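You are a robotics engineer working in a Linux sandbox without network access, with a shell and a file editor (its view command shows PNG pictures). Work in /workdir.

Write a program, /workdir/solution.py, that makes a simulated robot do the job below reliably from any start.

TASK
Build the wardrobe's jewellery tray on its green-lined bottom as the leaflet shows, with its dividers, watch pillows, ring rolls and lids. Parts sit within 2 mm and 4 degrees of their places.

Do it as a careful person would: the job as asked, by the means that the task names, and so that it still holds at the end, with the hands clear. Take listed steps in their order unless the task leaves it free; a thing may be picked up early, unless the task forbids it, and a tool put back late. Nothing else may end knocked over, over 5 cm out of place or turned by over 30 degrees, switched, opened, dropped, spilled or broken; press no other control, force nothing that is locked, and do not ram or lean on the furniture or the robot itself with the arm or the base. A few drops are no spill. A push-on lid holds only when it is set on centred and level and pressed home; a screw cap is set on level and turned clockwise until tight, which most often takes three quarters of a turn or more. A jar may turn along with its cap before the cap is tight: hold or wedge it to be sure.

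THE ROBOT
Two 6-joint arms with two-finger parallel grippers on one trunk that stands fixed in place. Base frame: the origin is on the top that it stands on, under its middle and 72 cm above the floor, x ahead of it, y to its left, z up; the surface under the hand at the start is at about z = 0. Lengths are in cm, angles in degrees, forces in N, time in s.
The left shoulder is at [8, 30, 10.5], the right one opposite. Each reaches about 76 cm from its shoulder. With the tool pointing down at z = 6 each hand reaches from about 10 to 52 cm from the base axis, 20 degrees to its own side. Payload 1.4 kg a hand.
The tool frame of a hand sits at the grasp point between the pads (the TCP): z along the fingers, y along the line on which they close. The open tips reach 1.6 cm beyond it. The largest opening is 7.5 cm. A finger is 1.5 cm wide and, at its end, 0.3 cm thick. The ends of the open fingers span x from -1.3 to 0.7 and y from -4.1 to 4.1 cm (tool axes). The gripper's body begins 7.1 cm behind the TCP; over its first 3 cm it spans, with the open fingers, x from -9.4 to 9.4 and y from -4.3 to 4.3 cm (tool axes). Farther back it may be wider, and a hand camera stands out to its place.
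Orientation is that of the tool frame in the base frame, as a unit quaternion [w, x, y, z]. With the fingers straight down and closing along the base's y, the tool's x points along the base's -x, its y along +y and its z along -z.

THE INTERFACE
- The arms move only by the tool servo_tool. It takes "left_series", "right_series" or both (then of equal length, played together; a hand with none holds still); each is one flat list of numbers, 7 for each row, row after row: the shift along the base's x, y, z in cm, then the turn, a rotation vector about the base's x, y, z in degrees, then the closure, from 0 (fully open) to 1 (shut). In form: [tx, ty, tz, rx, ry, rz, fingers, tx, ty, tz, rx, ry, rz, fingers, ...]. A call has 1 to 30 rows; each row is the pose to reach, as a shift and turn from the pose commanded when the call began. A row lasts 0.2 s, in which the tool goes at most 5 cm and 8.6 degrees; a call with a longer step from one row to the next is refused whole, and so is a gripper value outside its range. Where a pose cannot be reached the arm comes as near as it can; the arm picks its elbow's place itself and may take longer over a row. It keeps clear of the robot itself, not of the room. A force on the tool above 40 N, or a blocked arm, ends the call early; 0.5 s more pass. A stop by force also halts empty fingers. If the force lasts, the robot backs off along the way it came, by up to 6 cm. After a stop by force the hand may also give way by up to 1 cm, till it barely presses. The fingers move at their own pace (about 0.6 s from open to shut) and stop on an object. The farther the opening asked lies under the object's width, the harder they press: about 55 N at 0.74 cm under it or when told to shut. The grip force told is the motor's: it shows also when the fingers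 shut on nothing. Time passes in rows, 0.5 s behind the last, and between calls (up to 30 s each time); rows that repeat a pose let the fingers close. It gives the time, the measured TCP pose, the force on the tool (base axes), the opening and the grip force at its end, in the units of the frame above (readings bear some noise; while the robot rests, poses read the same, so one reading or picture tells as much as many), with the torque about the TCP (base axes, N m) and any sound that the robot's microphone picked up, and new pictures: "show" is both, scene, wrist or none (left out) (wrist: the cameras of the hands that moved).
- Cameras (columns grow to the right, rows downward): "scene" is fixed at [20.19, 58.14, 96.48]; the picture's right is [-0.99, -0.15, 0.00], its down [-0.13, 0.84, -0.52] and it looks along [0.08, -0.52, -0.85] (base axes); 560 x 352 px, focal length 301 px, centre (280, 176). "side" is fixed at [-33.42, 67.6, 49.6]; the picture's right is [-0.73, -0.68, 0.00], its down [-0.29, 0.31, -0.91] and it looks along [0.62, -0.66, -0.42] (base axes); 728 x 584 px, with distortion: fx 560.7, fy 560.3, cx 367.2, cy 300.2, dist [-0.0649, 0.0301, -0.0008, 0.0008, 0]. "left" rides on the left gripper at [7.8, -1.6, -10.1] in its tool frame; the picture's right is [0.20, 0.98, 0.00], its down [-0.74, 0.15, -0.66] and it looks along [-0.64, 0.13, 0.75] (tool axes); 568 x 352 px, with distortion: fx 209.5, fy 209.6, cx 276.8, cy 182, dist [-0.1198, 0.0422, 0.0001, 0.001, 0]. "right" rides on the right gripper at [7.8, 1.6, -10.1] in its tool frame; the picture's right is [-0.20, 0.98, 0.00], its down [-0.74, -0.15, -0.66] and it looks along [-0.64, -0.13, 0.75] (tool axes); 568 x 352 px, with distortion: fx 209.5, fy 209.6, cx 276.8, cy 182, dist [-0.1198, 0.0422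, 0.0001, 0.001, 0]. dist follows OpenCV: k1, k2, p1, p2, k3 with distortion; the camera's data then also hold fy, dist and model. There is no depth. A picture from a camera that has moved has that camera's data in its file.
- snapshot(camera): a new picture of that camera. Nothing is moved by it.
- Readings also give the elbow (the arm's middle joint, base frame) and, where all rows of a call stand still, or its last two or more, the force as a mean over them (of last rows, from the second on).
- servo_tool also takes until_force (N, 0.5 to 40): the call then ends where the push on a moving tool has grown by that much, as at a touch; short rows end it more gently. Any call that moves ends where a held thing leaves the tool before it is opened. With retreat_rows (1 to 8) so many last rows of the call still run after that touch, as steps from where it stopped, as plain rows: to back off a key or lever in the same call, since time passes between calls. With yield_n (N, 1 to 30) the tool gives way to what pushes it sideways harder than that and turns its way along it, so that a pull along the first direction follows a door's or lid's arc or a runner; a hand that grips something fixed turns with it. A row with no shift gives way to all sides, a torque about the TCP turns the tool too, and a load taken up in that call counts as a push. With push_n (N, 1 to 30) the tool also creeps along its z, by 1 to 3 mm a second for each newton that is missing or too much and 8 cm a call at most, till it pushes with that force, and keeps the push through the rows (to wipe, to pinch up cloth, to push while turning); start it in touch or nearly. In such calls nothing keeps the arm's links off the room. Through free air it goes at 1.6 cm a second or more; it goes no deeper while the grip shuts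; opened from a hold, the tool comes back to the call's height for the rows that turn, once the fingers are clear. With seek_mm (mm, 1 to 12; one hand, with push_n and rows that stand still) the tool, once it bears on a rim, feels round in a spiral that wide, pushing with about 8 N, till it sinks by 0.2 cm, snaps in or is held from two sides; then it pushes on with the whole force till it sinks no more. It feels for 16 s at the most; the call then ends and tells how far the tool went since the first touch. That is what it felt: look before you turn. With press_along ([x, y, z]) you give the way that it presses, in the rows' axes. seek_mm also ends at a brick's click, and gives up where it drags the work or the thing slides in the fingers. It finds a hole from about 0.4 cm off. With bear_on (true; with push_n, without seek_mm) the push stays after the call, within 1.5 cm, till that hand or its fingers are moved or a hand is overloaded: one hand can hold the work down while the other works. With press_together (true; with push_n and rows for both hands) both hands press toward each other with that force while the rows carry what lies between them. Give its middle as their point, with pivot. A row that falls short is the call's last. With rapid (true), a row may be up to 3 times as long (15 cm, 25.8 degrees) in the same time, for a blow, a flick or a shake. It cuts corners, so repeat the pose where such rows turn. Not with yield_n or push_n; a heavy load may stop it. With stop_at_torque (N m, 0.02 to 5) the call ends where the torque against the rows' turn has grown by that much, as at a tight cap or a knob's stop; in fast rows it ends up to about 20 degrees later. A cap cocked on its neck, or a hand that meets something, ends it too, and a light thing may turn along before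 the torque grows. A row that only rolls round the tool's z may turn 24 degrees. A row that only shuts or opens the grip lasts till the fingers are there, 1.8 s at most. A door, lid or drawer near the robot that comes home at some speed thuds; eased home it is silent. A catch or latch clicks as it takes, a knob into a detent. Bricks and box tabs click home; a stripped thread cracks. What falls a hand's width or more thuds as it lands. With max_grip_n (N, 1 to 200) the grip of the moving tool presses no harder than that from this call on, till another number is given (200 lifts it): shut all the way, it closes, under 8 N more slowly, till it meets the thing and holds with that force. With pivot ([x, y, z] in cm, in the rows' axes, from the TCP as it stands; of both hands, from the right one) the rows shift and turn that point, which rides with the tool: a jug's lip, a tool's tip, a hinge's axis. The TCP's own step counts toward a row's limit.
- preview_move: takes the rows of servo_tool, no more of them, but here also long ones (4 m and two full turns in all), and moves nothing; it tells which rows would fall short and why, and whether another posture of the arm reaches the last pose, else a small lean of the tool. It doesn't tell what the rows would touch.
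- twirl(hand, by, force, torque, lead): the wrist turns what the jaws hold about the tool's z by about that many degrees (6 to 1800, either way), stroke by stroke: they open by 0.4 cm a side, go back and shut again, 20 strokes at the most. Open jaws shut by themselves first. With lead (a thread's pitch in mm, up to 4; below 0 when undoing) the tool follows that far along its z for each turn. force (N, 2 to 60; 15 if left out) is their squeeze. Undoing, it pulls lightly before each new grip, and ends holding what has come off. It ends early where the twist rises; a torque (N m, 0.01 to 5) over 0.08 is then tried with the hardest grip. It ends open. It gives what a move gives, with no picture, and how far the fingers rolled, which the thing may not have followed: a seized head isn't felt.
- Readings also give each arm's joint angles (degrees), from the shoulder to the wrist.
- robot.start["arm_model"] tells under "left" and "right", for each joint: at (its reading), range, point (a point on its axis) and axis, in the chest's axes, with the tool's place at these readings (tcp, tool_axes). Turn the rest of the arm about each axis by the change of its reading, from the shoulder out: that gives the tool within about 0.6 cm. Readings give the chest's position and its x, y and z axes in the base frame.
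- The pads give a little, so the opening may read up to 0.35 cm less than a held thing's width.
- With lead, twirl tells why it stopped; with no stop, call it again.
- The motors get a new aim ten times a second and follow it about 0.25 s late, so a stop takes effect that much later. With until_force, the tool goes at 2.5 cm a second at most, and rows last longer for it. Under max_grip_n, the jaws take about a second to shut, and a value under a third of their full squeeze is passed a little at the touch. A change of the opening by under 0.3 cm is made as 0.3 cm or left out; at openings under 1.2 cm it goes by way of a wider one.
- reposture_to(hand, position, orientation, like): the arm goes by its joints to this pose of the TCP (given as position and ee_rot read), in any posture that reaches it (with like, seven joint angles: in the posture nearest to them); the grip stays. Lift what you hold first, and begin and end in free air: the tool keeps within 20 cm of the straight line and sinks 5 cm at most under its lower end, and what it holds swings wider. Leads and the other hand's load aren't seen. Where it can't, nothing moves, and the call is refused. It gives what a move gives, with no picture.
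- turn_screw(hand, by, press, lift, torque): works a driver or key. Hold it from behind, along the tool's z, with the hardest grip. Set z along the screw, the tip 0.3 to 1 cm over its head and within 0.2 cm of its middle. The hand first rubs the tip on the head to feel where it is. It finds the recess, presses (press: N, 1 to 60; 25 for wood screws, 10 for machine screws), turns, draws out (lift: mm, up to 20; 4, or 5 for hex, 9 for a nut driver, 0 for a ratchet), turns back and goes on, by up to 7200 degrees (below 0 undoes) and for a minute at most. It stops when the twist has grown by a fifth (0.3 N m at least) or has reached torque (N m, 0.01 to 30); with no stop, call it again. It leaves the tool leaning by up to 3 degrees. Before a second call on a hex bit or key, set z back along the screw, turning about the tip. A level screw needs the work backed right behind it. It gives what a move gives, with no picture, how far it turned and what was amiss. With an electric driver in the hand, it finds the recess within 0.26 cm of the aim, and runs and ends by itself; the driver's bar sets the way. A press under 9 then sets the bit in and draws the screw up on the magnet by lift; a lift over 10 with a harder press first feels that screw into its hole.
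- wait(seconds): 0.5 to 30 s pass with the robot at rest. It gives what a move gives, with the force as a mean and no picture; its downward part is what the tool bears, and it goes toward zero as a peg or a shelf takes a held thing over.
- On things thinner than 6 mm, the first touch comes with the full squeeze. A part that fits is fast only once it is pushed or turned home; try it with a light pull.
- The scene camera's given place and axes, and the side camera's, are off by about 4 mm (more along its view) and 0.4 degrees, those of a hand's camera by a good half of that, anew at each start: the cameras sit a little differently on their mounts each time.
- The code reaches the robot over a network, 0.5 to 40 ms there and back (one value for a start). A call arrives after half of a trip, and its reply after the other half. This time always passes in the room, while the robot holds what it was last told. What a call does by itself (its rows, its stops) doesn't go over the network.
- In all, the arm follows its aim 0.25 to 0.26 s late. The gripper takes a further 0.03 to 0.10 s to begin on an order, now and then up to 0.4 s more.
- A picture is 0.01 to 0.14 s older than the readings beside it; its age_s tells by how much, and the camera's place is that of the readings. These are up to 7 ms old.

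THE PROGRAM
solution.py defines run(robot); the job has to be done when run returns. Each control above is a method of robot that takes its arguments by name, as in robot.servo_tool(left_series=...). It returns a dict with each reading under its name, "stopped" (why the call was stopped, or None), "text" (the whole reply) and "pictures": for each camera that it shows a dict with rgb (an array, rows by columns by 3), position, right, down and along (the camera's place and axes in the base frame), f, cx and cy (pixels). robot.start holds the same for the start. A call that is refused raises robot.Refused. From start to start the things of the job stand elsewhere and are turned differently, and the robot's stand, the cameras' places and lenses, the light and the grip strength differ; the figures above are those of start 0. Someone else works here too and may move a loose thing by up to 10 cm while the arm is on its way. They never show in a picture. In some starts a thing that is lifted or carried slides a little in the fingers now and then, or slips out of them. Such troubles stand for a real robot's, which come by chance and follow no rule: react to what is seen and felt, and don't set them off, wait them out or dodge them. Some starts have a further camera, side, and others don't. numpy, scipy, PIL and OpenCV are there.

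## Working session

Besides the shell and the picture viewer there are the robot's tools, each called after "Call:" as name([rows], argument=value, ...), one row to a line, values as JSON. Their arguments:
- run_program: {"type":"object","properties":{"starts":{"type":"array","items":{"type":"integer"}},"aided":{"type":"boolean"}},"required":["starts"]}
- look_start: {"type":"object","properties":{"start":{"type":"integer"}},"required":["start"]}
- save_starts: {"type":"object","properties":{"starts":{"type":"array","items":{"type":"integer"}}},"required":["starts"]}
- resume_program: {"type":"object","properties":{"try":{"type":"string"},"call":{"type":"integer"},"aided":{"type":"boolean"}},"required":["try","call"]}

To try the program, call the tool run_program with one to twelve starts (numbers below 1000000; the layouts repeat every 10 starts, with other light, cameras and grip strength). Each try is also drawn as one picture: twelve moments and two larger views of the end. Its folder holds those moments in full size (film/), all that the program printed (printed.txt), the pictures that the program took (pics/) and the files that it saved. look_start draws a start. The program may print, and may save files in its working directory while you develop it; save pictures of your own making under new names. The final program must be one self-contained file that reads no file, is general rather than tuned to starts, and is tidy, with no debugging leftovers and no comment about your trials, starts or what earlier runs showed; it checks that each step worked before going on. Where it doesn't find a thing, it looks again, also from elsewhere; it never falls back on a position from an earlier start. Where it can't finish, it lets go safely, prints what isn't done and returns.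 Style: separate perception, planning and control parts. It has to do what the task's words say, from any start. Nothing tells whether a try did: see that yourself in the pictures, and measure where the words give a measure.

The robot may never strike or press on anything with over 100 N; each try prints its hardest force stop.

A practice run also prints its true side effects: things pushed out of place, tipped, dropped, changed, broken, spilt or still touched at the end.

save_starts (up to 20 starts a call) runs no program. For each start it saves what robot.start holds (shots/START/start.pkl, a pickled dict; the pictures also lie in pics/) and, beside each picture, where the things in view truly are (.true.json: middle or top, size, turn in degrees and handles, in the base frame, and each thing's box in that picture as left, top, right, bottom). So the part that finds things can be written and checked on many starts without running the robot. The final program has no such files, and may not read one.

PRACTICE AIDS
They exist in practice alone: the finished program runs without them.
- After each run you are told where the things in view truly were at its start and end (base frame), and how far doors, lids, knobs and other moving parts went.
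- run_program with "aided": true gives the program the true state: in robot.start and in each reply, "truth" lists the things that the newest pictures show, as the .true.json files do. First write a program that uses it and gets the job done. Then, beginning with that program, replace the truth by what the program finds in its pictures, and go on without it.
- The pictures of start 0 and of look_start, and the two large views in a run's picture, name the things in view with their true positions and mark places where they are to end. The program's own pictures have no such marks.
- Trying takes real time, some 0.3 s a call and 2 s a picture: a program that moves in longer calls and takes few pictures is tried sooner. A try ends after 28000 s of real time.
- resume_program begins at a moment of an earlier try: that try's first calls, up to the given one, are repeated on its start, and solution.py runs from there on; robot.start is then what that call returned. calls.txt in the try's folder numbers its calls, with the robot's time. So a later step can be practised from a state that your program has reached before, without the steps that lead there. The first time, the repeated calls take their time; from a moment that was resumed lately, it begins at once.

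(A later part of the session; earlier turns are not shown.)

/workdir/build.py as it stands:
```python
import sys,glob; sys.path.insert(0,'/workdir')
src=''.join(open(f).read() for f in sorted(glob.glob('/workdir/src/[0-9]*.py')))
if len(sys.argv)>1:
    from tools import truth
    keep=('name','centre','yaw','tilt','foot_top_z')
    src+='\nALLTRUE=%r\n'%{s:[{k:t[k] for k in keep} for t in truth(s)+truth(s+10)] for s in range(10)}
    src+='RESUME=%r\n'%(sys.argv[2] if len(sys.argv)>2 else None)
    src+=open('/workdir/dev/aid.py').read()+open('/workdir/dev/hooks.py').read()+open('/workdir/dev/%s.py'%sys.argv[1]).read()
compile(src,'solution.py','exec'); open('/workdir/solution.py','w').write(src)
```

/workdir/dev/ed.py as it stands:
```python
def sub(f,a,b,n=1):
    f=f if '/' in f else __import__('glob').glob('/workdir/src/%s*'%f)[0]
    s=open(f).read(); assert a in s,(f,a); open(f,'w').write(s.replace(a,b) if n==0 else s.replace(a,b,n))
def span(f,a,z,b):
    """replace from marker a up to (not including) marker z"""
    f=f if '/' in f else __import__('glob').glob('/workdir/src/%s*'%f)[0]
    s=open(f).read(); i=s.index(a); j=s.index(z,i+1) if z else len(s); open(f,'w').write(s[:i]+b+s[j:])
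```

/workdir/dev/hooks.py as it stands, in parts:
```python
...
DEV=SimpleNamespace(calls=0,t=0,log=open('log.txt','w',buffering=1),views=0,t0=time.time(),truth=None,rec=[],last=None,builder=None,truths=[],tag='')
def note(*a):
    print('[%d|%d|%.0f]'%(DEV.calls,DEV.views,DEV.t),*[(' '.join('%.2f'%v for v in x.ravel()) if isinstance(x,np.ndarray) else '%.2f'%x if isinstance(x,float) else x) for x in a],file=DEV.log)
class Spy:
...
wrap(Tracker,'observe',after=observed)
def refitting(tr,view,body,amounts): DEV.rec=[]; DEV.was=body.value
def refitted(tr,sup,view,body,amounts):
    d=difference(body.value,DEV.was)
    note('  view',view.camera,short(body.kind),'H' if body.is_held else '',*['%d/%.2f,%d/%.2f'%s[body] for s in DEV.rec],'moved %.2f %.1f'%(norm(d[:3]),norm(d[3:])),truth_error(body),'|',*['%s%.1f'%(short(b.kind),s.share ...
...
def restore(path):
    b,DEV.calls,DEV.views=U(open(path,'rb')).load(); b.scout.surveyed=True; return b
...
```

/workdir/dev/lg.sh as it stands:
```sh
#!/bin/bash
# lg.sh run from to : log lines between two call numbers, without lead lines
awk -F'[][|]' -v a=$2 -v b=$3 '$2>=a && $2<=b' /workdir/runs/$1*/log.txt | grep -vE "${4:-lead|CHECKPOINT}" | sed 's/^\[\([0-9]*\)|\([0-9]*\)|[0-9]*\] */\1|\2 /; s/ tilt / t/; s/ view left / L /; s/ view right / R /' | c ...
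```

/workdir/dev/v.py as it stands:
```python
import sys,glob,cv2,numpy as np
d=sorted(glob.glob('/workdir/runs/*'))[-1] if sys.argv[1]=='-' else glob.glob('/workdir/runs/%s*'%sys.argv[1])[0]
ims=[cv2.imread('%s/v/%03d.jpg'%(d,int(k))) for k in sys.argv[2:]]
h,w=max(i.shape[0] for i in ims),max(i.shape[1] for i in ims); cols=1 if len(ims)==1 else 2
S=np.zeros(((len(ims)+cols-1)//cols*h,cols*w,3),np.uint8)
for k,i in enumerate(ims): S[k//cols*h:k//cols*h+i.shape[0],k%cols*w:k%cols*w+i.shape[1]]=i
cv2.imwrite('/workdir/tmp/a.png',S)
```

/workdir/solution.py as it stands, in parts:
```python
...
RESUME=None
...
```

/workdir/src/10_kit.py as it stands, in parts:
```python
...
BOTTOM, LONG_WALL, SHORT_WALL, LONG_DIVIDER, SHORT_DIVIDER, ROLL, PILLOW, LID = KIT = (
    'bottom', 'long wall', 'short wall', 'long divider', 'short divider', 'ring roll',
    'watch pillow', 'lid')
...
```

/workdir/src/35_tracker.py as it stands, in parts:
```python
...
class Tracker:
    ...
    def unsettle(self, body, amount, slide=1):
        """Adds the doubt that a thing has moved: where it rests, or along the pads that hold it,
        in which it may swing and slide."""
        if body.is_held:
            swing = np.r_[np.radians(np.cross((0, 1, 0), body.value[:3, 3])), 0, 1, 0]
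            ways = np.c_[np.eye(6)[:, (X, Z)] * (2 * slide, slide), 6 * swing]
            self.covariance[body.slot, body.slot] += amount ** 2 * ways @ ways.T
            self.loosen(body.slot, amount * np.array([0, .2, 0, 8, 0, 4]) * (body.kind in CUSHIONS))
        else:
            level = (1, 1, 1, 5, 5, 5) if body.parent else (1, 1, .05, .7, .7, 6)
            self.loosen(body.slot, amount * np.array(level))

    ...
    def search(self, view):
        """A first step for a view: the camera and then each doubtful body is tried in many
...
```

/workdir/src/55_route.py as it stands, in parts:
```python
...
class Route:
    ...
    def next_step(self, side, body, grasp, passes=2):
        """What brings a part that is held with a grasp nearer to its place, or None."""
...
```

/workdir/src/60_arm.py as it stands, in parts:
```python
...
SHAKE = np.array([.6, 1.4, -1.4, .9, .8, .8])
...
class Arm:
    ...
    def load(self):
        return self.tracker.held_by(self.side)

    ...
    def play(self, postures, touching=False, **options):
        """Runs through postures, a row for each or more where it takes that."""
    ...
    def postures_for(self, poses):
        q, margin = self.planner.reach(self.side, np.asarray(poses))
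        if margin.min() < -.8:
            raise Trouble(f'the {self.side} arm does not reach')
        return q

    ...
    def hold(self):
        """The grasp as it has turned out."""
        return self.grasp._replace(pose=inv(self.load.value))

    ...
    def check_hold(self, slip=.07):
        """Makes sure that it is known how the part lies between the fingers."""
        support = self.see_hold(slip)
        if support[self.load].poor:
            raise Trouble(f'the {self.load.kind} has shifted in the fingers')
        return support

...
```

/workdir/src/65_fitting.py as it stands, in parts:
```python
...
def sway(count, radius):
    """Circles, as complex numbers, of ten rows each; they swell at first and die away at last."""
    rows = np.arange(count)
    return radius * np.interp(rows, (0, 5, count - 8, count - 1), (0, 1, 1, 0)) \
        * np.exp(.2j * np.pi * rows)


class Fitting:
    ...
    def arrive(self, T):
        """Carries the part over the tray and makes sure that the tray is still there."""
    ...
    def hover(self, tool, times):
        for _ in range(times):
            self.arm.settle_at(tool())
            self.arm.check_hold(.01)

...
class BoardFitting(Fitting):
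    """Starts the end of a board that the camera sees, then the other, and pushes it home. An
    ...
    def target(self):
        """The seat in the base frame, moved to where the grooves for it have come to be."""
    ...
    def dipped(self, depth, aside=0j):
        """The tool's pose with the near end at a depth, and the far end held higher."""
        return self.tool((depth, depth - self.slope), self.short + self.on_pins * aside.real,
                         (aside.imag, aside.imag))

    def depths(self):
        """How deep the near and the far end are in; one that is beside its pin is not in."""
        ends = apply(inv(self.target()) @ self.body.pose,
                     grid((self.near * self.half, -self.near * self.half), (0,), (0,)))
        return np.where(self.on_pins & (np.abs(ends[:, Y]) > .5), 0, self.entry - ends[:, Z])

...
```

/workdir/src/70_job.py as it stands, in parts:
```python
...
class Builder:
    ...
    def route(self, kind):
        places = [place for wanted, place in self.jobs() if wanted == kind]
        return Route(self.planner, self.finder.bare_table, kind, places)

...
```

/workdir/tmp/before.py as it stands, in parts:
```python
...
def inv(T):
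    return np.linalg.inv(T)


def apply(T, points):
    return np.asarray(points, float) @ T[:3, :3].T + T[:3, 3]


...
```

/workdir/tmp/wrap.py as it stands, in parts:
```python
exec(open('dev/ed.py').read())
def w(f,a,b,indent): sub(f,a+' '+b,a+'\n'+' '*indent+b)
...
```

```bash
cd /workdir && grep -n "TROUBLE" runs/038_start148/log.txt; python - <<'E'
import pickle,numpy as np
T=pickle.load(open('runs/038_start148/truths.pkl','rb'))
for c,tag,cam,tr in T:
    if tag.startswith('fit lid'):
        print(c,cam,[(t['name'][:10],np.round(t['centre'],2).tolist(),t['yaw'],t['tilt']) for t in tr if 'lid' in t['name'] or 'bottom' in t['name'] or 'base' in t['name']])
E
```

```text
536:[505|200|1193] TROUBLE the right arm does not reach
461 None [('lined tray', [26.6, 22.7, 1.2], 86.0, 0), ('cell lid', [31.8, 18.4, 13.6], 153.0, 2), ('cell lid', [43.4, -10.5, 1.3], -96.0, 0)]
462 None [('lined tray', [26.6, 22.7, 1.2], 86.0, 0), ('cell lid', [32.1, 22.0, 10.0], 85.0, 1), ('cell lid', [43.4, -10.5, 1.3], -96.0, 0)]
463 left [('lined tray', [26.6, 22.7, 1.2], 86.0, 0), ('cell lid', [32.1, 22.0, 10.0], 85.0, 1), ('cell lid', [43.4, -10.5, 1.3], -96.0, 0)]
464 None [('lined tray', [26.6, 22.7, 1.2], 86.0, 0), ('cell lid', [32.1, 22.1, 7.4], 86.0, 0), ('cell lid', [43.4, -10.5, 1.3], -96.0, 0)]
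465 left [('lined tray', [26.6, 22.7, 1.2], 86.0, 0), ('cell lid', [32.1, 22.1, 7.4], 86.0, 0), ('cell lid', [43.4, -10.5, 1.3], -96.0, 0)]
466 None [('lined tray', [26.6, 22.7, 1.2], 86.0, 0), ('cell lid', [32.1, 22.2, 7.3], 86.0, 0), ('cell lid', [43.4, -10.5, 1.3], -96.0, 0)]
467 left [('lined tray', [26.6, 22.7, 1.2], 86.0, 0), ('cell lid', [32.1, 22.2, 7.3], 86.0, 0), ('cell lid', [43.4, -10.5, 1.3], -96.0, 0)]
468 None [('lined tray', [26.6, 22.7, 1.2], 86.0, 0), ('cell lid', [32.3, 22.3, 5.9], 86.0, 0), ('cell lid', [43.4, -10.5, 1.3], -96.0, 0)]
469 None [('lined tray', [26.6, 22.7, 1.2], 86.0, 0), ('cell lid', [32.3, 22.4, 5.5], 86.0, 0), ('cell lid', [43.4, -10.5, 1.3], -96.0, 0)]
470 left [('lined tray', [26.6, 22.7, 1.2], 86.0, 0), ('cell lid', [32.3, 22.4, 5.5], 86.0, 0), ('cell lid', [43.4, -10.5, 1.3], -96.0, 0)]
471 None [('lined tray', [26.6, 22.7, 1.2], 86.0, 0), ('cell lid', [32.4, 22.3, 5.5], 86.0, 0), ('cell lid', [43.4, -10.5, 1.3], -96.0, 0)]
472 None [('lined tray', [26.6, 22.7, 1.2], 86.0, 0), ('cell lid', [32.4, 22.3, 5.5], 86.0, 0), ('cell lid', [43.4, -10.5, 1.3], -96.0, 0)]
473 None [('lined tray', [26.6, 22.7, 1.2], 86.0, 0), ('cell lid', [32.4, 22.3, 5.5], 86.0, 0), ('cell lid', [43.4, -10.5, 1.3], -96.0, 0)]
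488 None [('lined tray', [26.6, 22.7, 1.2], 86.0, 0), ('cell lid', [32.4, 22.3, 5.5], 86.0, 0), ('cell lid', [20.8, 22.9, 9.4], -93.0, 1)]
489 right [('lined tray', [26.6, 22.7, 1.2], 86.0, 0), ('cell lid', [32.4, 22.3, 5.5], 86.0, 0), ('cell lid', [20.8, 22.9, 9.4], -93.0, 1)]
490 None [('lined tray', [26.6, 22.7, 1.2], 86.0, 0), ('cell lid', [32.4, 22.3, 5.5], 86.0, 0), ('cell lid', [20.7, 22.8, 6.7], -94.0, 2)]
491 right [('lined tray', [26.6, 22.7, 1.2], 86.0, 0), ('cell lid', [32.4, 22.3, 5.5], 86.0, 0), ('cell lid', [20.7, 22.8, 6.7], -94.0, 2)]
492 None [('lined tray', [26.6, 22.7, 1.2], 86.0, 0), ('cell lid', [32.4, 22.3, 5.5], 86.0, 0), ('cell lid', [20.6, 22.9, 7.5], -94.0, 1)]
493 right [('lined tray', [26.6, 22.7, 1.2], 86.0, 0), ('cell lid', [32.4, 22.3, 5.5], 86.0, 0), ('cell lid', [20.6, 22.9, 7.5], -94.0, 1)]
494 None [('lined tray', [26.6, 22.7, 1.2], 86.0, 0), ('cell lid', [32.4, 22.3, 5.5], 86.0, 0), ('cell lid', [20.9, 23.0, 6.1], -100.0, 1)]
495 None [('lined tray', [26.6, 22.8, 1.2], 86.0, 0), ('cell lid', [32.4, 22.4, 5.5], 86.0, 0), ('cell lid', [20.9, 23.2, 6.0], -100.0, 2)]
496 right [('lined tray', [26.6, 22.8, 1.2], 86.0, 0), ('cell lid', [32.4, 22.4, 5.5], 86.0, 0), ('cell lid', [20.9, 23.2, 6.0], -100.0, 2)]
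497 None [('lined tray', [26.6, 22.8, 1.2], 86.0, 0), ('cell lid', [32.4, 22.3, 5.5], 86.0, 0), ('cell lid', [20.8, 23.0, 7.7], -99.0, 1)]
498 right [('lined tray', [26.6, 22.8, 1.2], 86.0, 0), ('cell lid', [32.4, 22.3, 5.5], 86.0, 0), ('cell lid', [20.8, 23.0, 7.7], -99.0, 1)]
499 None [('lined tray', [26.6, 22.8, 1.2], 86.0, 0), ('cell lid', [32.4, 22.3, 5.5], 86.0, 0), ('cell lid', [20.6, 23.1, 7.5], -99.0, 0)]
500 right [('lined tray', [26.6, 22.8, 1.2], 86.0, 0), ('cell lid', [32.4, 22.3, 5.5], 86.0, 0), ('cell lid', [20.6, 23.1, 7.5], -99.0, 0)]
501 None [('lined tray', [26.5, 22.8, 1.2], 86.0, 0), ('cell lid', [32.4, 22.3, 5.5], 86.0, 0), ('cell lid', [20.9, 23.0, 6.2], -101.0, 1)]
502 None [('lined tray', [26.5, 22.8, 1.2], 86.0, 0), ('cell lid', [32.4, 22.3, 5.5], 86.0, 0), ('cell lid', [21.0, 23.2, 6.0], -101.0, 2)]
503 right [('lined tray', [26.5, 22.8, 1.2], 86.0, 0), ('cell lid', [32.4, 22.3, 5.5], 86.0, 0), ('cell lid', [21.0, 23.2, 6.0], -101.0, 2)]
504 None [('lined tray', [26.5, 22.8, 1.2], 86.0, 0), ('cell lid', [32.4, 22.3, 5.5], 86.0, 0), ('cell lid', [20.7, 23.0, 7.5], -100.0, 0)]
505 right [('lined tray', [26.5, 22.8, 1.2], 86.0, 0), ('cell lid', [32.4, 22.3, 5.5], 86.0, 0), ('cell lid', [20.7, 23.0, 7.5], -100.0, 0)]
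506 None [('lined tray', [26.5, 22.8, 1.2], 86.0, 0), ('cell lid', [32.4, 22.3, 5.5], 86.0, 0), ('cell lid', [20.7, 23.0, 7.5], -100.0, 0)]
507 None [('lined tray', [26.5, 22.8, 1.2], 86.0, 0), ('cell lid', [32.4, 22.3, 5.5], 86.0, 0), ('cell lid', [20.7, 23.0, 7.5], -100.0, 0)]
508 None [('lined tray', [26.5, 22.8, 1.2], 86.0, 0), ('cell lid', [32.4, 22.3, 5.5], 86.0, 0), ('cell lid', [20.6, 23.0, 7.5], -100.0, 0)]
509 None [('lined tray', [26.5, 22.8, 1.2], 86.0, 0), ('cell lid', [32.4, 22.3, 5.5], 86.0, 0), ('cell lid', [31.6, -46.4, 22.7], 143.0, 3)]
510 None [('lined tray', [26.5, 22.8, 1.2], 86.0, 0), ('cell lid', [32.4, 22.3, 5.5], 86.0, 0), ('cell lid', [18.0, -50.2, 22.2], 114.0, 3)]
511 None [('lined tray', [26.5, 22.8, 1.2], 86.0, 0), ('cell lid', [32.4, 22.3, 5.5], 86.0, 0), ('cell lid', [17.9, -50.2, 22.2], 114.0, 3)]
512 None [('lined tray', [26.5, 22.8, 1.2], 86.0, 0), ('cell lid', [32.4, 22.3, 5.5], 86.0, 0), ('cell lid', [17.9, -50.2, 22.1], 114.0, 3)]
513 left [('lined tray', [26.5, 22.8, 1.2], 86.0, 0), ('cell lid', [32.4, 22.3, 5.5], 86.0, 0), ('cell lid', [17.9, -50.2, 22.1], 114.0, 3)]
514 None [('lined tray', [26.5, 22.8, 1.2], 86.0, 0), ('cell lid', [32.4, 22.3, 5.5], 86.0, 0), ('cell lid', [17.9, -50.2, 22.1], 114.0, 3)]
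515 None [('lined tray', [26.5, 22.8, 1.2], 86.0, 0), ('cell lid', [32.4, 22.3, 5.5], 86.0, 0), ('cell lid', [17.8, -50.2, 22.1], 114.0, 2)]
516 left [('lined tray', [26.5, 22.8, 1.2], 86.0, 0), ('cell lid', [32.4, 22.3, 5.5], 86.0, 0), ('cell lid', [17.8, -50.2, 22.1], 114.0, 2)]
517 None [('lined tray', [26.5, 22.8, 1.2], 86.0, 0), ('cell lid', [32.4, 22.3, 5.5], 86.0, 0), ('cell lid', [17.8, -50.2, 22.1], 113.0, 2)]
518 left [('lined tray', [26.5, 22.8, 1.2], 86.0, 0), ('cell lid', [32.4, 22.3, 5.5], 86.0, 0), ('cell lid', [17.8, -50.2, 22.1], 113.0, 2)]
519 None [('lined tray', [26.5, 22.8, 1.2], 86.0, 0), ('cell lid', [32.4, 22.3, 5.5], 86.0, 0), ('cell lid', [17.8, -50.2, 22.1], 113.0, 2)]
520 scene [('lined tray', [26.5, 22.8, 1.2], 86.0, 0), ('cell lid', [32.4, 22.3, 5.5], 86.0, 0), ('cell lid', [17.8, -50.2, 22.1], 113.0, 2)]
521 side [('lined tray', [26.5, 22.8, 1.2], 86.0, 0), ('cell lid', [32.4, 22.3, 5.5], 86.0, 0), ('cell lid', [17.8, -50.2, 22.1], 113.0, 2)]
522 None [('lined tray', [26.5, 22.8, 1.2], 86.0, 0), ('cell lid', [32.4, 22.3, 5.5], 86.0, 0), ('cell lid', [25.7, -7.1, 11.0], -133.0, 9)]
523 None [('lined tray', [26.5, 22.8, 1.2], 86.0, 0), ('cell lid', [32.4, 22.3, 5.5], 86.0, 0), ('cell lid', [11.3, 0.3, 6.6], -101.0, 13)]
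524 right [('lined tray', [26.5, 22.8, 1.2], 86.0, 0), ('cell lid', [32.4, 22.3, 5.5], 86.0, 0), ('cell lid', [11.3, 0.4, 6.6], -101.0, 13)]
525 None [('lined tray', [26.5, 22.8, 1.2], 86.0, 0), ('cell lid', [32.4, 22.3, 5.5], 86.0, 0), ('cell lid', [11.1, 0.4, 2.3], -100.0, 14)]
526 right [('lined tray', [26.5, 22.8, 1.2], 86.0, 0), ('cell lid', [32.4, 22.3, 5.5], 86.0, 0), ('cell lid', [11.1, 0.4, 2.3], -100.0, 14)]
527 None [('lined tray', [26.5, 22.8, 1.2], 86.0, 0), ('cell lid', [32.4, 22.3, 5.5], 86.0, 0), ('cell lid', [11.1, 0.5, 1.9], -100.0, 10)]
528 None [('lined tray', [26.5, 22.8, 1.2], 86.0, 0), ('cell lid', [32.4, 22.3, 5.5], 86.0, 0), ('cell lid', [11.1, 0.4, 1.3], -100.0, 0)]
529 None [('lined tray', [26.5, 22.8, 1.2], 86.0, 0), ('cell lid', [32.4, 22.3, 5.5], 86.0, 0), ('cell lid', [11.1, 0.4, 1.3], -100.0, 0)]
530 right [('lined tray', [26.5, 22.8, 1.2], 86.0, 0), ('cell lid', [32.4, 22.3, 5.5], 86.0, 0), ('cell lid', [11.1, 0.4, 1.3], -100.0, 0)]
531 None [('lined tray', [26.5, 22.8, 1.2], 86.0, 0), ('cell lid', [32.4, 22.3, 5.5], 86.0, 0), ('cell lid', [11.1, 0.4, 1.3], -100.0, 0)]
532 None [('lined tray', [26.5, 22.8, 1.2], 86.0, 0), ('cell lid', [32.4, 22.3, 5.5], 86.0, 0), ('cell lid', [11.1, 0.4, 1.3], -100.0, 0)]
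533 None [('lined tray', [26.5, 22.8, 1.2], 86.0, 0), ('cell lid', [32.4, 22.3, 5.5], 86.0, 0), ('cell lid', [11.1, 0.4, 1.3], -100.0, 0)]
534 None [('lined tray', [26.5, 22.8, 1.2], 86.0, 0), ('cell lid', [32.4, 22.3, 5.5], 86.0, 0), ('cell lid', [11.1, 0.4, 1.3], -100.0, 0)]
535 None [('lined tray', [26.5, 22.8, 1.2], 86.0, 0), ('cell lid', [32.4, 22.3, 5.5], 86.0, 0), ('cell lid', [11.1, 0.4, 1.3], -100.0, 0)]
547 None [('lined tray', [26.5, 22.8, 1.2], 86.0, 0), ('cell lid', [32.4, 22.3, 5.5], 86.0, 0), ('cell lid', [21.2, 22.7, 10.3], -94.0, 1)]
548 left [('lined tray', [26.5, 22.8, 1.2], 86.0, 0), ('cell lid', [32.4, 22.3, 5.5], 86.0, 0), ('cell lid', [21.2, 22.7, 10.3], -94.0, 1)]
549 None [('lined tray', [26.5, 22.8, 1.2], 86.0, 0), ('cell lid', [32.4, 22.3, 5.5], 86.0, 0), ('cell lid', [20.8, 23.0, 7.5], -94.0, 0)]
550 left [('lined tray', [26.5, 22.8, 1.2], 86.0, 0), ('cell lid', [32.4, 22.3, 5.5], 86.0, 0), ('cell lid', [20.8, 23.0, 7.5], -94.0, 0)]
551 None [('lined tray', [26.5, 22.8, 1.2], 86.0, 0), ('cell lid', [32.4, 22.3, 5.5], 86.0, 0), ('cell lid', [20.9, 23.1, 7.4], -94.0, 0)]
552 left [('lined tray', [26.5, 22.8, 1.2], 86.0, 0), ('cell lid', [32.4, 22.3, 5.5], 86.0, 0), ('cell lid', [20.9, 23.1, 7.4], -94.0, 0)]
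553 None [('lined tray', [26.5, 22.8, 1.2], 86.0, 0), ('cell lid', [32.4, 22.3, 5.5], 86.0, 0), ('cell lid', [20.6, 23.2, 5.8], -94.0, 0)]
554 None [('lined tray', [26.5, 22.8, 1.2], 86.0, 0), ('cell lid', [32.3, 22.4, 5.5], 86.0, 0), ('cell lid', [20.6, 23.1, 5.5], -94.0, 0)]
555 left [('lined tray', [26.5, 22.8, 1.2], 86.0, 0), ('cell lid', [32.3, 22.4, 5.5], 86.0, 0), ('cell lid', [20.6, 23.1, 5.5], -94.0, 0)]
556 None [('lined tray', [26.5, 22.8, 1.2], 86.0, 0), ('cell lid', [32.4, 22.4, 5.5], 86.0, 0), ('cell lid', [20.6, 23.1, 5.5], -94.0, 0)]
557 None [('lined tray', [26.5, 22.8, 1.2], 86.0, 0), ('cell lid', [32.3, 22.3, 5.5], 86.0, 0), ('cell lid', [20.7, 23.1, 5.5], -94.0, 0)]
558 None [('lined tray', [26.5, 22.8, 1.2], 86.0, 0), ('cell lid', [32.3, 22.3, 5.5], 86.0, 0), ('cell lid', [20.7, 23.1, 5.5], -94.0, 0)]
```

```bash
cd /workdir && cp -r src tmp/src_ctx13 && python - <<'E'
exec(open('dev/ed.py').read())
sub('35','''        """Adds the doubt that a thing has moved: where it rests, or along the pads that hold it,
        in which it may swing and slide."""''','''        """Adds the doubt that a thing has moved: where it rests, or along the pads that hold it,
        in which it may slide and swing; a lid may also twist about its round knob."""''')
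sub('35','''            ways = np.c_[np.eye(6)[:, (X, Z)] * (2 * slide, slide), 6 * swing]
''','''            twist = np.r_[0, 0, 0, body.value[:3, Z]] * (body.kind == LID)
            ways = np.c_[np.eye(6)[:, (X, Z)] * (2 * slide, slide), 6 * swing, 12 * twist]
''')
s=open('dev/hooks.py').read()
s=s.replace("def refitting(tr,view,body,amounts):","def refitting(tr,view,body,amounts,*a):").replace("def refitted(tr,sup,view,body,amounts):","def refitted(tr,sup,view,body,amounts,*a):")
open('dev/hooks.py','w').write(s)
E
python build.py run_full; dev/lg.sh 038_start140 75 135 "CHECKPOINT" 170 | head -90
```

```text
75|36 L lwa H 42/0.76,10/0.46 moved 0.01 0.0 T(-0.6 -0.0 -0.3 t1) |
77|36 lead 56 T dq -0.03 -0.87 -0.72 0.73 -0.23 -0.04 q 67 41 62 73 93 88 F 1 -1 3 w 1.14
78|37 L lwa H 61/0.79,11/0.33 60/0.80,10/0.36 65/0.77,15/0.40 moved 0.00 0.1 T(-0.6 0.0 -0.3 t1) |
78|37 start_near_end 1 -0.06 -0.79 AGAIN
79|37 lead 11  dq 0.02 0.07 -0.12 0.06 0.04 0.11 q 67 42 58 76 94 89 F -1 3 -2 w 1.14
80|38 L lwa H 45/0.74,11/0.37 44/0.76,10/0.41 46/0.68,13/0.19 moved 0.01 0.0 T(-0.6 0.0 -0.4 t1) |
81|38 lead 9  dq -0.05 0.37 -0.27 0.13 -0.10 0.02 q 67 42 58 76 94 89 F 0 -1 0 w 1.14
82|39 L lwa H 43/0.75,10/0.39 43/0.77,10/0.45 moved 0.01 0.0 T(-0.7 0.0 -0.4 t1) |
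84|39 lead 56 T dq -0.06 -1.09 -0.48 0.50 -0.05 0.05 q 67 41 62 73 94 89 F 0 2 0 w 1.14
85|40 L lwa H 63/0.79,12/0.35 63/0.80,12/0.39 63/0.77,12/0.41 moved 0.00 0.1 T(-0.6 0.0 -0.3 t1) |
85|40 start_near_end 2 -0.06 -0.89 AGAIN
86|40 lead 11  dq -0.08 -0.38 0.00 0.11 -0.05 -0.03 q 67 41 59 76 94 89 F 0 -1 -1 w 1.14
87|41 L lwa H 43/0.72,12/0.42 43/0.72,11/0.40 43/0.75,11/0.48 moved 0.01 0.1 T(-0.6 -0.1 -0.3 t1) |
88|41 lead 9  dq 0.04 0.11 0.15 0.04 0.05 0.10 q 67 42 59 76 94 89 F -1 4 -2 w 1.14
89|42 L lwa H 44/0.75,10/0.38 45/0.78,11/0.50 moved 0.01 0.0 T(-0.6 0.0 -0.3 t1) |
91|42 lead 56 T dq -0.04 -0.70 -1.03 1.02 -0.22 -0.15 q 67 41 62 73 94 89 F 0 0 3 w 1.14
92|43 L lwa H 41/0.73,11/0.42 41/0.72,11/0.39 45/0.69,15/0.39 moved 0.00 0.0 T(-0.7 -0.0 -0.4 t1) |
92|43 start_near_end 3 -0.07 -0.78 AGAIN
93|43 lead 11  dq -0.05 0.06 0.03 0.11 -0.05 -0.01 q 67 42 59 76 94 89 F -1 2 -2 w 1.14
94|44 L lwa H 44/0.76,11/0.43 44/0.77,11/0.48 moved 0.01 0.0 T(-0.6 0.0 -0.4 t1) |
95|44 lead 9  dq -0.00 -0.10 0.22 -0.44 0.15 0.01 q 67 42 59 76 94 89 F 0 -1 0 w 1.14
96|45 L lwa H 42/0.76,11/0.48 moved 0.00 0.0 T(-0.7 -0.0 -0.4 t1) |
98|45 lead 56 T dq 0.08 -0.94 -0.62 0.49 -0.17 -0.13 q 67 41 62 73 94 89 F 1 -1 3 w 1.14
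99|46 L lwa H 60/0.79,10/0.38 61/0.79,11/0.46 moved 0.00 0.0 T(-0.6 -0.0 -0.3 t1) |
99|46 start_near_end 4 -0.08 -0.83 AGAIN
99|46 TROUBLE the long wall does not go in
99|46 RECOVER
102|46 lead 8  dq 0.01 -0.47 0.08 -0.13 -0.05 0.03 q 67 43 49 84 94 89 F -1 4 -3 w 1.14
114|51 sift 5
114|51 FOUND lwa(23,54,24.1) swa(28,-29,3.2) swa(28,-24,3.2) ldi(36,36,2.7) ldi(32,35,2.7) sdi(28,-33,2.7) sdi(28,-38,2.7) rro(35,-52,1.6) rro(29,-54,1.6) wpi(54,7,1.9) w
116|52 L lwa H 46/0.69,12/0.54 47/0.74,13/0.51 moved 0.09 0.3 T(-0.8 -0.1 -0.8 t2) | ldi0.6 sho0.6
117|52 lead 12  dq -0.07 0.23 -0.21 0.39 0.03 0.17 q 67 42 58 76 94 89 F 1 -2 0 w 1.16
118|53 L lwa H 44/0.72,11/0.47 moved 0.02 0.1 T(-0.8 -0.0 -0.7 t2) |
119|53 lead 9  dq 0.05 0.27 -0.09 -0.12 0.12 0.02 q 68 42 58 76 94 89 F 1 -1 -1 w 1.16
120|54 L lwa H 45/0.73,11/0.47 moved 0.01 0.1 T(-0.8 -0.1 -0.7 t1) |
121|54 lead 29 T dq 0.12 -0.88 -1.26 1.20 0.44 0.15 q 68 41 61 73 95 89 F 1 -2 3 w 1.16
122|55 L lwa H 63/0.80,11/0.43 64/0.81,11/0.41 69/0.78,16/0.43 moved 0.03 0.1 T(-0.7 -0.1 -0.7 t1) |
122|55 start_near_end 0 -0.21 -1.14 AGAIN
123|55 lead 11  dq 0.12 -0.50 0.30 -0.23 0.01 -0.20 q 68 41 59 76 94 89 F 0 0 -1 w 1.16
124|56 L lwa H 42/0.73,10/0.44 43/0.75,10/0.48 moved 0.01 0.1 T(-0.7 -0.1 -0.6 t1) |
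125|56 lead 9  dq 0.08 -0.00 0.06 -0.00 -0.10 -0.02 q 68 42 58 76 94 89 F -1 2 -2 w 1.16
126|57 L lwa H 41/0.74,11/0.49 moved 0.02 0.1 T(-0.7 -0.0 -0.6 t1) |
128|57 lead 56 T dq 0.06 -1.12 -0.60 0.39 0.26 0.11 q 68 41 62 73 95 89 F 2 -6 6 w 1.16
129|58 L lwa H 63/0.82,11/0.51 moved 0.02 0.1 T(-0.7 -0.0 -0.6 t1) |
129|58 start_near_end 1 -0.13 -1.02 AGAIN
130|58 lead 11  dq 0.02 -0.46 0.21 -0.02 0.05 -0.12 q 68 41 59 76 95 89 F -2 4 -1 w 1.16
131|59 L lwa H 46/0.76,12/0.50 moved 0.01 0.1 T(-0.6 -0.0 -0.6 t0) |
132|59 lead 9  dq 0.03 0.14 -0.18 -0.08 0.02 0.03 q 68 42 58 76 95 89 F 1 -1 1 w 1.16
133|60 L lwa H 40/0.72,10/0.40 42/0.74,11/0.44 46/0.72,15/0.47 moved 0.01 0.0 T(-0.7 -0.1 -0.5 t0) | ldi0.6
135|60 lead 56 T dq -0.19 -0.32 -0.01 0.09 -0.09 -0.30 q 67 41 63 72 95 89 F 0 1 0 w 1.16
```

```bash
cd /workdir && python - <<'E'
import pickle,numpy as np
T=pickle.load(open('runs/038_start140/truths.pkl','rb'))
def rel(t,b):
    a=np.radians(b['yaw']); d=np.array(t['centre'])-b['centre']
    return np.round([d[0]*np.cos(a)+d[1]*np.sin(a),-d[0]*np.sin(a)+d[1]*np.cos(a),d[2]+1.2],2).tolist(),(t['yaw']-b['yaw']+90)%180-90,t['tilt']
for c,tag,cam,tr in T:
    if tag.startswith('fit long wall') and 60<c<145:
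        b=[t for t in tr if t['name']=='lined tray']
        if b: print(c,cam,b[0]['centre'],b[0]['yaw'],[rel(t,b[0]) for t in tr if 'long' in t['name'] and 'wall' in t['name'] or 'long side' in t['name']])
print({t['name'] for t in T[0][3]})
E
```

```text
{'short tray wall', 'watch pillow', 'ring roll', 'short board holder', 'cell lid', 'long tray wall', 'lined tray bottom', 'short divider', 'long divider'}
```

```bash
cd /workdir && python dev/v.py 038_start140 36 37 42 43
```

```text
(no output)
```

View /workdir/tmp/a.png

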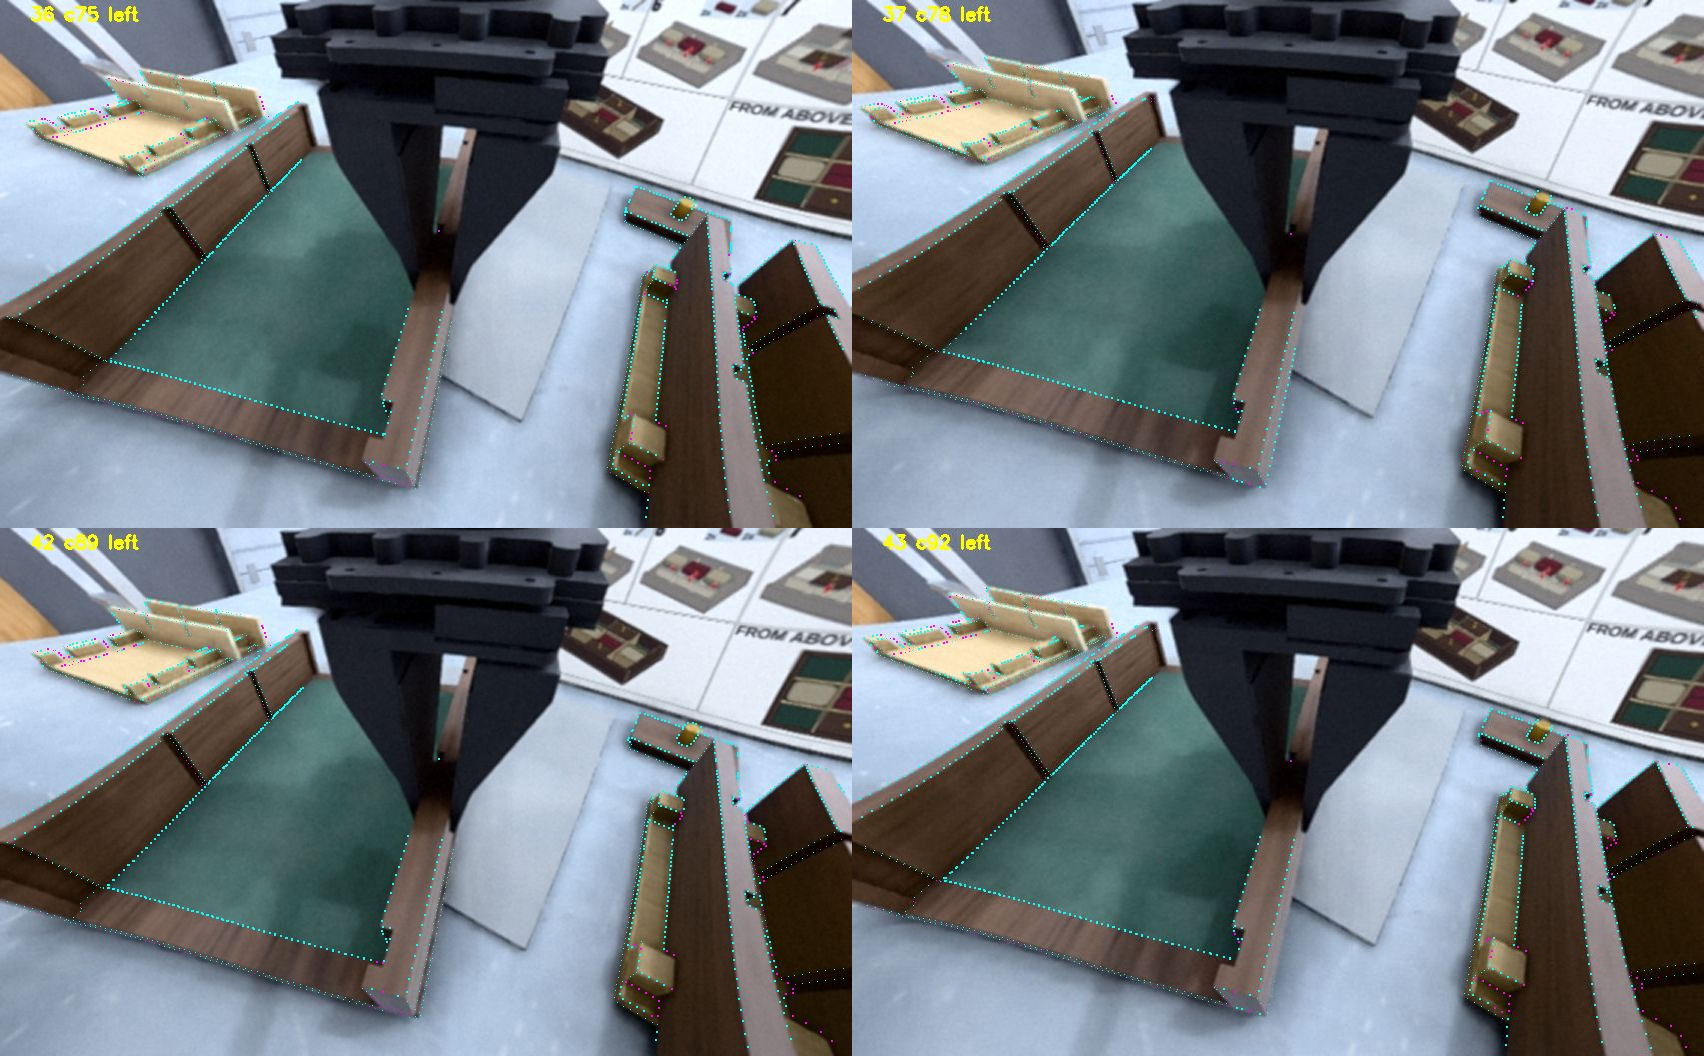

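```bash
cd /workdir && cat > dev/t73.py <<'E'
import pickle,numpy as np,sys
T=pickle.load(open('runs/%s/truths.pkl'%sys.argv[1],'rb'))
def rel(t,b):
    a=np.radians(b['yaw']); d=np.array(t['centre'])-b['centre']
    return np.round([d[0]*np.cos(a)+d[1]*np.sin(a),-d[0]*np.sin(a)+d[1]*np.cos(a),d[2]+1.2],2).tolist(),(t['yaw']-b['yaw']+90)%180-90,t['tilt']
for c,tag,cam,tr in T:
    if int(sys.argv[2])<=c<=int(sys.argv[3]) and cam:
        b=[t for t in tr if t['name'].startswith('lined tray')]
        if b: print(c,cam,b[0]['centre'],b[0]['yaw'],*[rel(t,b[0]) for t in tr if t['name']==sys.argv[4]])
E
python dev/t73.py 038_start140 62 155 'long tray wall'; dev/lg.sh 038_start140 130 160 "CHECKPOINT|lead|view" 170
```

```text
63 left [24.9, -1.6, 1.2] -160.0 ([0.04, -8.95, 3.5], 0.0, 0) ([-13.86, -33.69, 9.5], 77.0, 1)
65 left [24.9, -1.6, 1.2] -160.0 ([0.04, -8.95, 3.5], 0.0, 0) ([-0.31, 8.52, 8.0], 1.0, 0)
67 left [24.9, -1.6, 1.2] -160.0 ([0.04, -8.95, 3.5], 0.0, 0) ([0.08, 8.7, 4.5], 1.0, 2)
69 left [24.9, -1.6, 1.2] -160.0 ([0.04, -8.95, 3.5], 0.0, 0) ([0.11, 8.79, 4.8], 1.0, 1)
71 left [24.8, -1.6, 1.2] -160.0 ([-0.05, -8.92, 3.5], 0.0, 0) ([0.09, 9.01, 4.5], 0.0, 1)
73 left [24.8, -1.6, 1.2] -160.0 ([-0.05, -8.92, 3.5], 0.0, 0) ([0.15, 8.89, 5.4], 0.0, 1)
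75 left [24.8, -1.6, 1.2] -160.0 ([-0.05, -8.92, 3.5], 0.0, 0) ([0.18, 8.98, 5.3], 0.0, 1)
78 left [24.8, -1.6, 1.2] -160.0 ([-0.05, -8.92, 3.5], 0.0, 0) ([0.09, 9.01, 4.5], 0.0, 1)
80 left [24.8, -1.6, 1.2] -160.0 ([-0.05, -8.92, 3.5], 0.0, 0) ([0.05, 8.92, 5.1], 0.0, 1)
82 left [24.8, -1.6, 1.2] -160.0 ([-0.05, -8.92, 3.5], 0.0, 0) ([0.15, 8.89, 4.9], 0.0, 1)
85 left [24.8, -1.6, 1.2] -160.0 ([-0.05, -8.92, 3.5], 0.0, 0) ([-0.04, 8.95, 4.5], 0.0, 1)
87 left [24.8, -1.6, 1.2] -160.0 ([0.04, -8.95, 3.5], 0.0, 0) ([0.05, 8.92, 5.4], 0.0, 1)
89 left [24.8, -1.6, 1.2] -160.0 ([0.04, -8.95, 3.5], 0.0, 0) ([0.11, 8.79, 5.0], 0.0, 1)
92 left [24.8, -1.6, 1.2] -160.0 ([0.04, -8.95, 3.5], 0.0, 0) ([0.18, 8.98, 4.4], 0.0, 1)
94 left [24.8, -1.6, 1.2] -160.0 ([0.04, -8.95, 3.5], 0.0, 0) ([0.02, 8.83, 5.0], 0.0, 1)
96 left [24.8, -1.6, 1.2] -160.0 ([0.04, -8.95, 3.5], 0.0, 0) ([0.09, 9.01, 5.1], 0.0, 1)
99 left [24.8, -1.6, 1.2] -160.0 ([0.04, -8.95, 3.5], 0.0, 0) ([0.12, 9.11, 4.5], 0.0, 1)
105 right [24.8, -1.6, 1.2] -160.0 ([0.04, -8.95, 3.5], 0.0, 0) ([-16.37, -53.74, 23.4], 39.0, 21)
107 right [24.8, -1.6, 1.2] -160.0 ([0.04, -8.95, 3.5], 0.0, 0) ([-16.37, -53.74, 23.4], 39.0, 21)
110 right [24.8, -1.6, 1.2] -160.0 ([0.04, -8.95, 3.5], 0.0, 0) ([-16.37, -53.74, 23.3], 39.0, 21)
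113 scene [24.8, -1.6, 1.2] -160.0 ([0.04, -8.95, 3.5], 0.0, 0) ([-16.27, -53.78, 23.3], 39.0, 21)
114 side [24.8, -1.6, 1.2] -160.0 ([0.04, -8.95, 3.5], 0.0, 0) ([-16.27, -53.78, 23.3], 39.0, 21)
116 left [24.8, -1.6, 1.2] -160.0 ([0.04, -8.95, 3.5], 0.0, 0) ([0.15, 8.89, 7.8], 0.0, 2)
118 left [24.8, -1.6, 1.2] -160.0 ([0.04, -8.95, 3.5], 0.0, 0) ([0.21, 8.76, 4.6], 1.0, 2)
120 left [24.8, -1.6, 1.2] -160.0 ([0.04, -8.95, 3.5], 0.0, 0) ([0.31, 9.04, 4.6], 0.0, 1)
122 left [24.8, -1.6, 1.2] -160.0 ([0.04, -8.95, 3.5], 0.0, 0) ([0.22, 9.07, 4.4], 0.0, 1)
124 left [24.8, -1.6, 1.2] -160.0 ([0.04, -8.95, 3.5], 0.0, 0) ([0.4, 9.0, 5.1], 0.0, 1)
126 left [24.8, -1.6, 1.2] -160.0 ([0.04, -8.95, 3.5], 0.0, 0) ([0.28, 8.95, 4.8], 0.0, 1)
129 left [24.8, -1.6, 1.2] -160.0 ([0.04, -8.95, 3.5], 0.0, 0) ([0.12, 9.11, 4.4], 0.0, 1)
131 left [24.8, -1.6, 1.2] -160.0 ([0.04, -8.95, 3.5], 0.0, 0) ([0.15, 8.89, 5.1], 0.0, 0)
133 left [24.8, -1.6, 1.2] -160.0 ([0.04, -8.95, 3.5], 0.0, 0) ([0.22, 9.07, 4.9], 0.0, 0)
136 left [24.8, -1.6, 1.2] -160.0 ([0.04, -8.95, 3.5], 0.0, 0) ([-0.07, 8.86, 3.5], 0.0, 0)
139 left [24.8, -1.6, 1.2] -160.0 ([0.04, -8.95, 3.5], 0.0, 0) ([-0.07, 8.86, 3.5], 0.0, 0)
142 left [24.8, -1.6, 1.2] -160.0 ([0.04, -8.95, 3.5], 0.0, 0) ([-0.07, 8.86, 3.5], 0.0, 0)
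144 left [24.8, -1.6, 1.2] -160.0 ([0.04, -8.95, 3.5], 0.0, 0) ([-0.07, 8.86, 3.5], 0.0, 0)
146 left [24.8, -1.6, 1.2] -160.0 ([0.04, -8.95, 3.5], 0.0, 0) ([-0.07, 8.86, 3.5], 0.0, 1)
151 left [24.8, -1.6, 1.2] -160.0 ([0.04, -8.95, 3.5], 0.0, 0) ([-0.07, 8.86, 3.5], 0.0, 0)
136|61 start_near_end 2 0.76 -0.04 ok
139|62 start_far_end 0 0.75 0.31 AGAIN
142|63 start_far_end 1 0.77 0.45 ok
144|64 push_home 0 0.77 0.64 AGAIN
146|65 push_home 1 0.78 0.64 ok
146|65 RELEASE long wall 0.03 -0.02 0.19 -0.90 -0.47 -0.18
151|66 PLACED lwa 0.00 ok; lwa 0.04 ok;
154|66 PREVIEW True
154|66 TAKE short wall right 28.17 -24.29 3.13 fit t0 at 1.60 0.00 4.00
156|67 evidence swa 0.00 -12.08 -12.08 0.01 
158|68 evidence swa 0.00 -14.04 -14.04 0.01 
160|69 evidence swa 0.00 -14.55 -14.55 0.01 
```

```bash
cd /workdir && ls runs | tail -30 | tr '\n' ' '; python - <<'E'
import glob,re,collections
st=collections.Counter(); per=collections.defaultdict(list)
for f in sorted(glob.glob('runs/03[3-8]*/log.txt')):
    kind=None; n=0
    for l in open(f):
        m=re.search(r'TAKE (\w+ \w+|lid) (left|right)',l)
        if m: kind=m.group(1); side=m.group(2)
        m=re.search(r'(start_near_end|start_far_end|push_home|lower) (\d) .* (ok|AGAIN)',l)
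        if m:
            st[kind,m.group(1),int(m.group(2)),m.group(3)]+=1
            if kind=='long wall' and m.group(1)=='start_near_end': per[f.split('/')[1]].append(side[0]+m.group(2)+('+' if m.group(3)=='ok' else '-'))
keys=sorted({k[:2] for k in st})
print()
for k in keys: print(k,['%d/%d'%(st[k+(b,'ok')],st[k+(b,'ok')]+st[k+(b,'AGAIN')]) for b in range(5)])
for k,v in per.items():
    if any('-' in x for x in v): print(k,*v)
E
```

```text
033_start114 033_start116 033_start117 033_start119 033_start124 034_start112 035_start112 036_start130 036_start131 036_start132 036_start133 036_start134 036_start135 036_start136 036_start137 036_start138 036_start139 037_start140 037_start141 037_start142 037_start143 037_start144 037_start145 037_start146 037_start147 037_start148 037_start149 038_start140 038_start144 038_start148 
('lid', 'lower') ['31/34', '1/3', '0/1', '0/1', '0/1']
('long divider', 'push_home') ['25/36', '10/11', '0/1', '0/0', '0/0']
('long divider', 'start_far_end') ['33/36', '3/3', '0/0', '0/0', '0/0']
('long divider', 'start_near_end') ['36/36', '0/0', '0/0', '0/0', '0/0']
('long wall', 'push_home') ['37/39', '2/2', '0/0', '0/0', '0/0']
('long wall', 'start_far_end') ['34/39', '4/5', '1/1', '0/0', '0/0']
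('long wall', 'start_near_end') ['33/48', '3/15', '2/12', '1/10', '0/9']
('ring roll', 'lower') ['34/36', '2/2', '0/0', '0/0', '0/0']
('short divider', 'push_home') ['34/36', '2/2', '0/0', '0/0', '0/0']
('short divider', 'start_far_end') ['36/36', '0/0', '0/0', '0/0', '0/0']
('short divider', 'start_near_end') ['36/36', '0/0', '0/0', '0/0', '0/0']
('short wall', 'push_home') ['34/36', '2/2', '0/0', '0/0', '0/0']
('short wall', 'start_far_end') ['35/36', '1/1', '0/0', '0/0', '0/0']
('short wall', 'start_near_end') ['36/36', '0/0', '0/0', '0/0', '0/0']
('watch pillow', 'lower') ['35/35', '0/0', '0/0', '0/0', '0/0']
033_start110 l0+ l0- l1- l2- l3- l4- l0- l1- l2- l3+
033_start116 l0+ l0- l1- l2- l3- l4- l0- l1- l2- l3- l4- l0- l1- l2- l3- l4- l0- l1- l2- l3- l4- l0- l1- l2- l3- l4- l0- l1- l2- l3- l4- l0- l1- l2- l3- l4-
036_start131 l0+ r0- r1+
036_start133 r0- r1+ l0+
036_start136 l0- l1+ l0+
036_start139 l0- l1- l2+ l0+
038_start140 l0+ l0- l1- l2- l3- l4- l0- l1- l2+
```

```bash
cd /workdir && ls runs/038_start140/cp | head -12 | tr '\n' ' '; ls dev/*.py | tr '\n' ' '; cat dev/run_few.py; dev/lg.sh 038_start140 55 74 "lead|view" 170; dev/lg.sh 036_start139 30 75 "lead|view" 170
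```

```text
0023.pkl 0033.pkl 0054.pkl 0063.pkl 0099.pkl 0114.pkl 0151.pkl 0163.pkl 0181.pkl 0192.pkl 0200.pkl 0211.pkl dev/aid.py dev/att.py dev/chk.py dev/core0.py dev/cp.py dev/ed.py dev/err.py dev/err2.py dev/geom.py dev/hooks.py dev/last.py dev/lib.py dev/moves.py dev/run_aided.py dev/run_craft.py dev/run_few.py dev/run_full.py dev/run_jam.py dev/run_prev.py dev/run_prev2.py dev/run_rim.py dev/run_survey.py dev/slips.py dev/st1.py dev/t1.py dev/t10.py dev/t11.py dev/t12.py dev/t13.py dev/t14.py dev/t15.py dev/t16.py dev/t17.py dev/t18.py dev/t19.py dev/t2.py dev/t20.py dev/t21.py dev/t22.py dev/t23.py dev/t24.py dev/t25.py dev/t26.py dev/t27.py dev/t28.py dev/t29.py dev/t3.py dev/t30.py dev/t31.py dev/t32.py dev/t4.py dev/t40.py dev/t41.py dev/t42.py dev/t43.py dev/t44.py dev/t5.py dev/t50.py dev/t51.py dev/t52.py dev/t53.py dev/t54.py dev/t55.py dev/t56.py dev/t57.py dev/t6.py dev/t60.py dev/t61.py dev/t62.py dev/t63.py dev/t64.py dev/t65.py dev/t7.py dev/t70.py dev/t71.py dev/t72.py dev/t73.py dev/t8.py dev/t9.py dev/v.py VERBOSE=True; MOST_TROUBLES=6; MOST_STEPS=3
def run(robot):
    DEV.robot=robot=Spy(robot)
    try:
        if RESUME: b=restore(RESUME); b.troubles=0
        else: b=Builder(robot)
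        b.build(); b.clear_away()
        undone=[k for k,_ in b.jobs()]; print('undone',undone,'troubles',b.troubles); note('UNDONE',*undone)
    except Exception: note('CRASH',traceback.format_exc()[-1200:]); print('CRASH')
    note('END %.0fs'%(time.time()-DEV.t0))
56|27 evidence lwa 0.00 -12.81 -18.09 -5.36 
58|28 evidence lwa 0.00 -15.11 -22.04 -7.01 
60|29 evidence lwa 0.00 -16.41 -24.45 -8.12 
61|29 gripped 1.14
63|30 CHECKPOINT 242s
71|34 start_near_end 0 -0.05 -0.85 AGAIN
31|17 CHECKPOINT 424s
31|17 STAND 53.34 26.73 0.00 71.27
40|20 evidence lwa 0.00 -22.62 -33.84 -11.27 
40|20 CHECKPOINT 450s
40|20 TAKE long wall left 53.15 26.76 2.25 fit t0 at -6.40 0.00 4.00
43|21 evidence lwa 0.00 -26.73 -40.32 -13.64 
45|22 evidence lwa 0.00 -30.05 -44.51 -14.50 
47|23 evidence lwa 0.00 -32.82 -46.88 -14.11 
48|23 gripped 1.14
50|24 CHECKPOINT 469s
58|28 start_near_end 0 0.03 -0.78 AGAIN
65|31 start_near_end 1 0.04 -0.80 AGAIN
72|34 start_near_end 2 0.86 -0.08 ok
75|35 start_far_end 0 0.68 0.35 AGAIN
```

```bash
cd /workdir && cat > dev/run_pin.py <<'E'
VERBOSE=False
def near(f):
    p=apply(inv(f.target())@f.body.pose,[(f.near*f.half,0,0)])[0]
    return np.array([f.near*p[0]-f.half,p[1],f.entry-p[2]])
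def run(robot):
    DEV.robot=robot=Spy(robot)
    try:
        b=restore(RESUME); arm=next(a for a in b.arms.values() if a.load)
        step=b.route(LONG_WALL).next_step(arm.side,arm.load,arm.hold())
        f=BoardFitting(arm,step.pose); f.arrive(f.dipped(-1.3))
        for rep in range(2):
          for bold in range(3):
            f.hover(lambda:f.dipped(-.7),2); note('EXP hover',near(f))
            count=56; depths=np.interp(np.linspace(0,1,count),(0,.1,.8,1),(-.7,-.2,.7,1)); aside=sway(count,.1+.16*bold)
            q=arm.postures_for([f.dipped(*r) for r in zip(depths,aside)])
            q=np.vstack([q+np.outer(np.linspace(.7,.4,len(q))*(-1)**np.arange(len(q)),SHAKE),q[-1]])
            for i in range(0,57,3):
                arm.play(q[i:i+3],True); j=min(i+2,55); note('EXP   cmd',aside[j].real,aside[j].imag,depths[j],'is',near(f))
            f.tracker.unsettle(f.tracker.tray,.04); arm.check_hold(.03); note('EXP after',bold,near(f))
    except Exception: note('CRASH',traceback.format_exc()[-1200:]); print('CRASH')
E
python build.py run_pin /workdir/runs/038_start140/cp/0063.pkl
```

```text
(no output)
```

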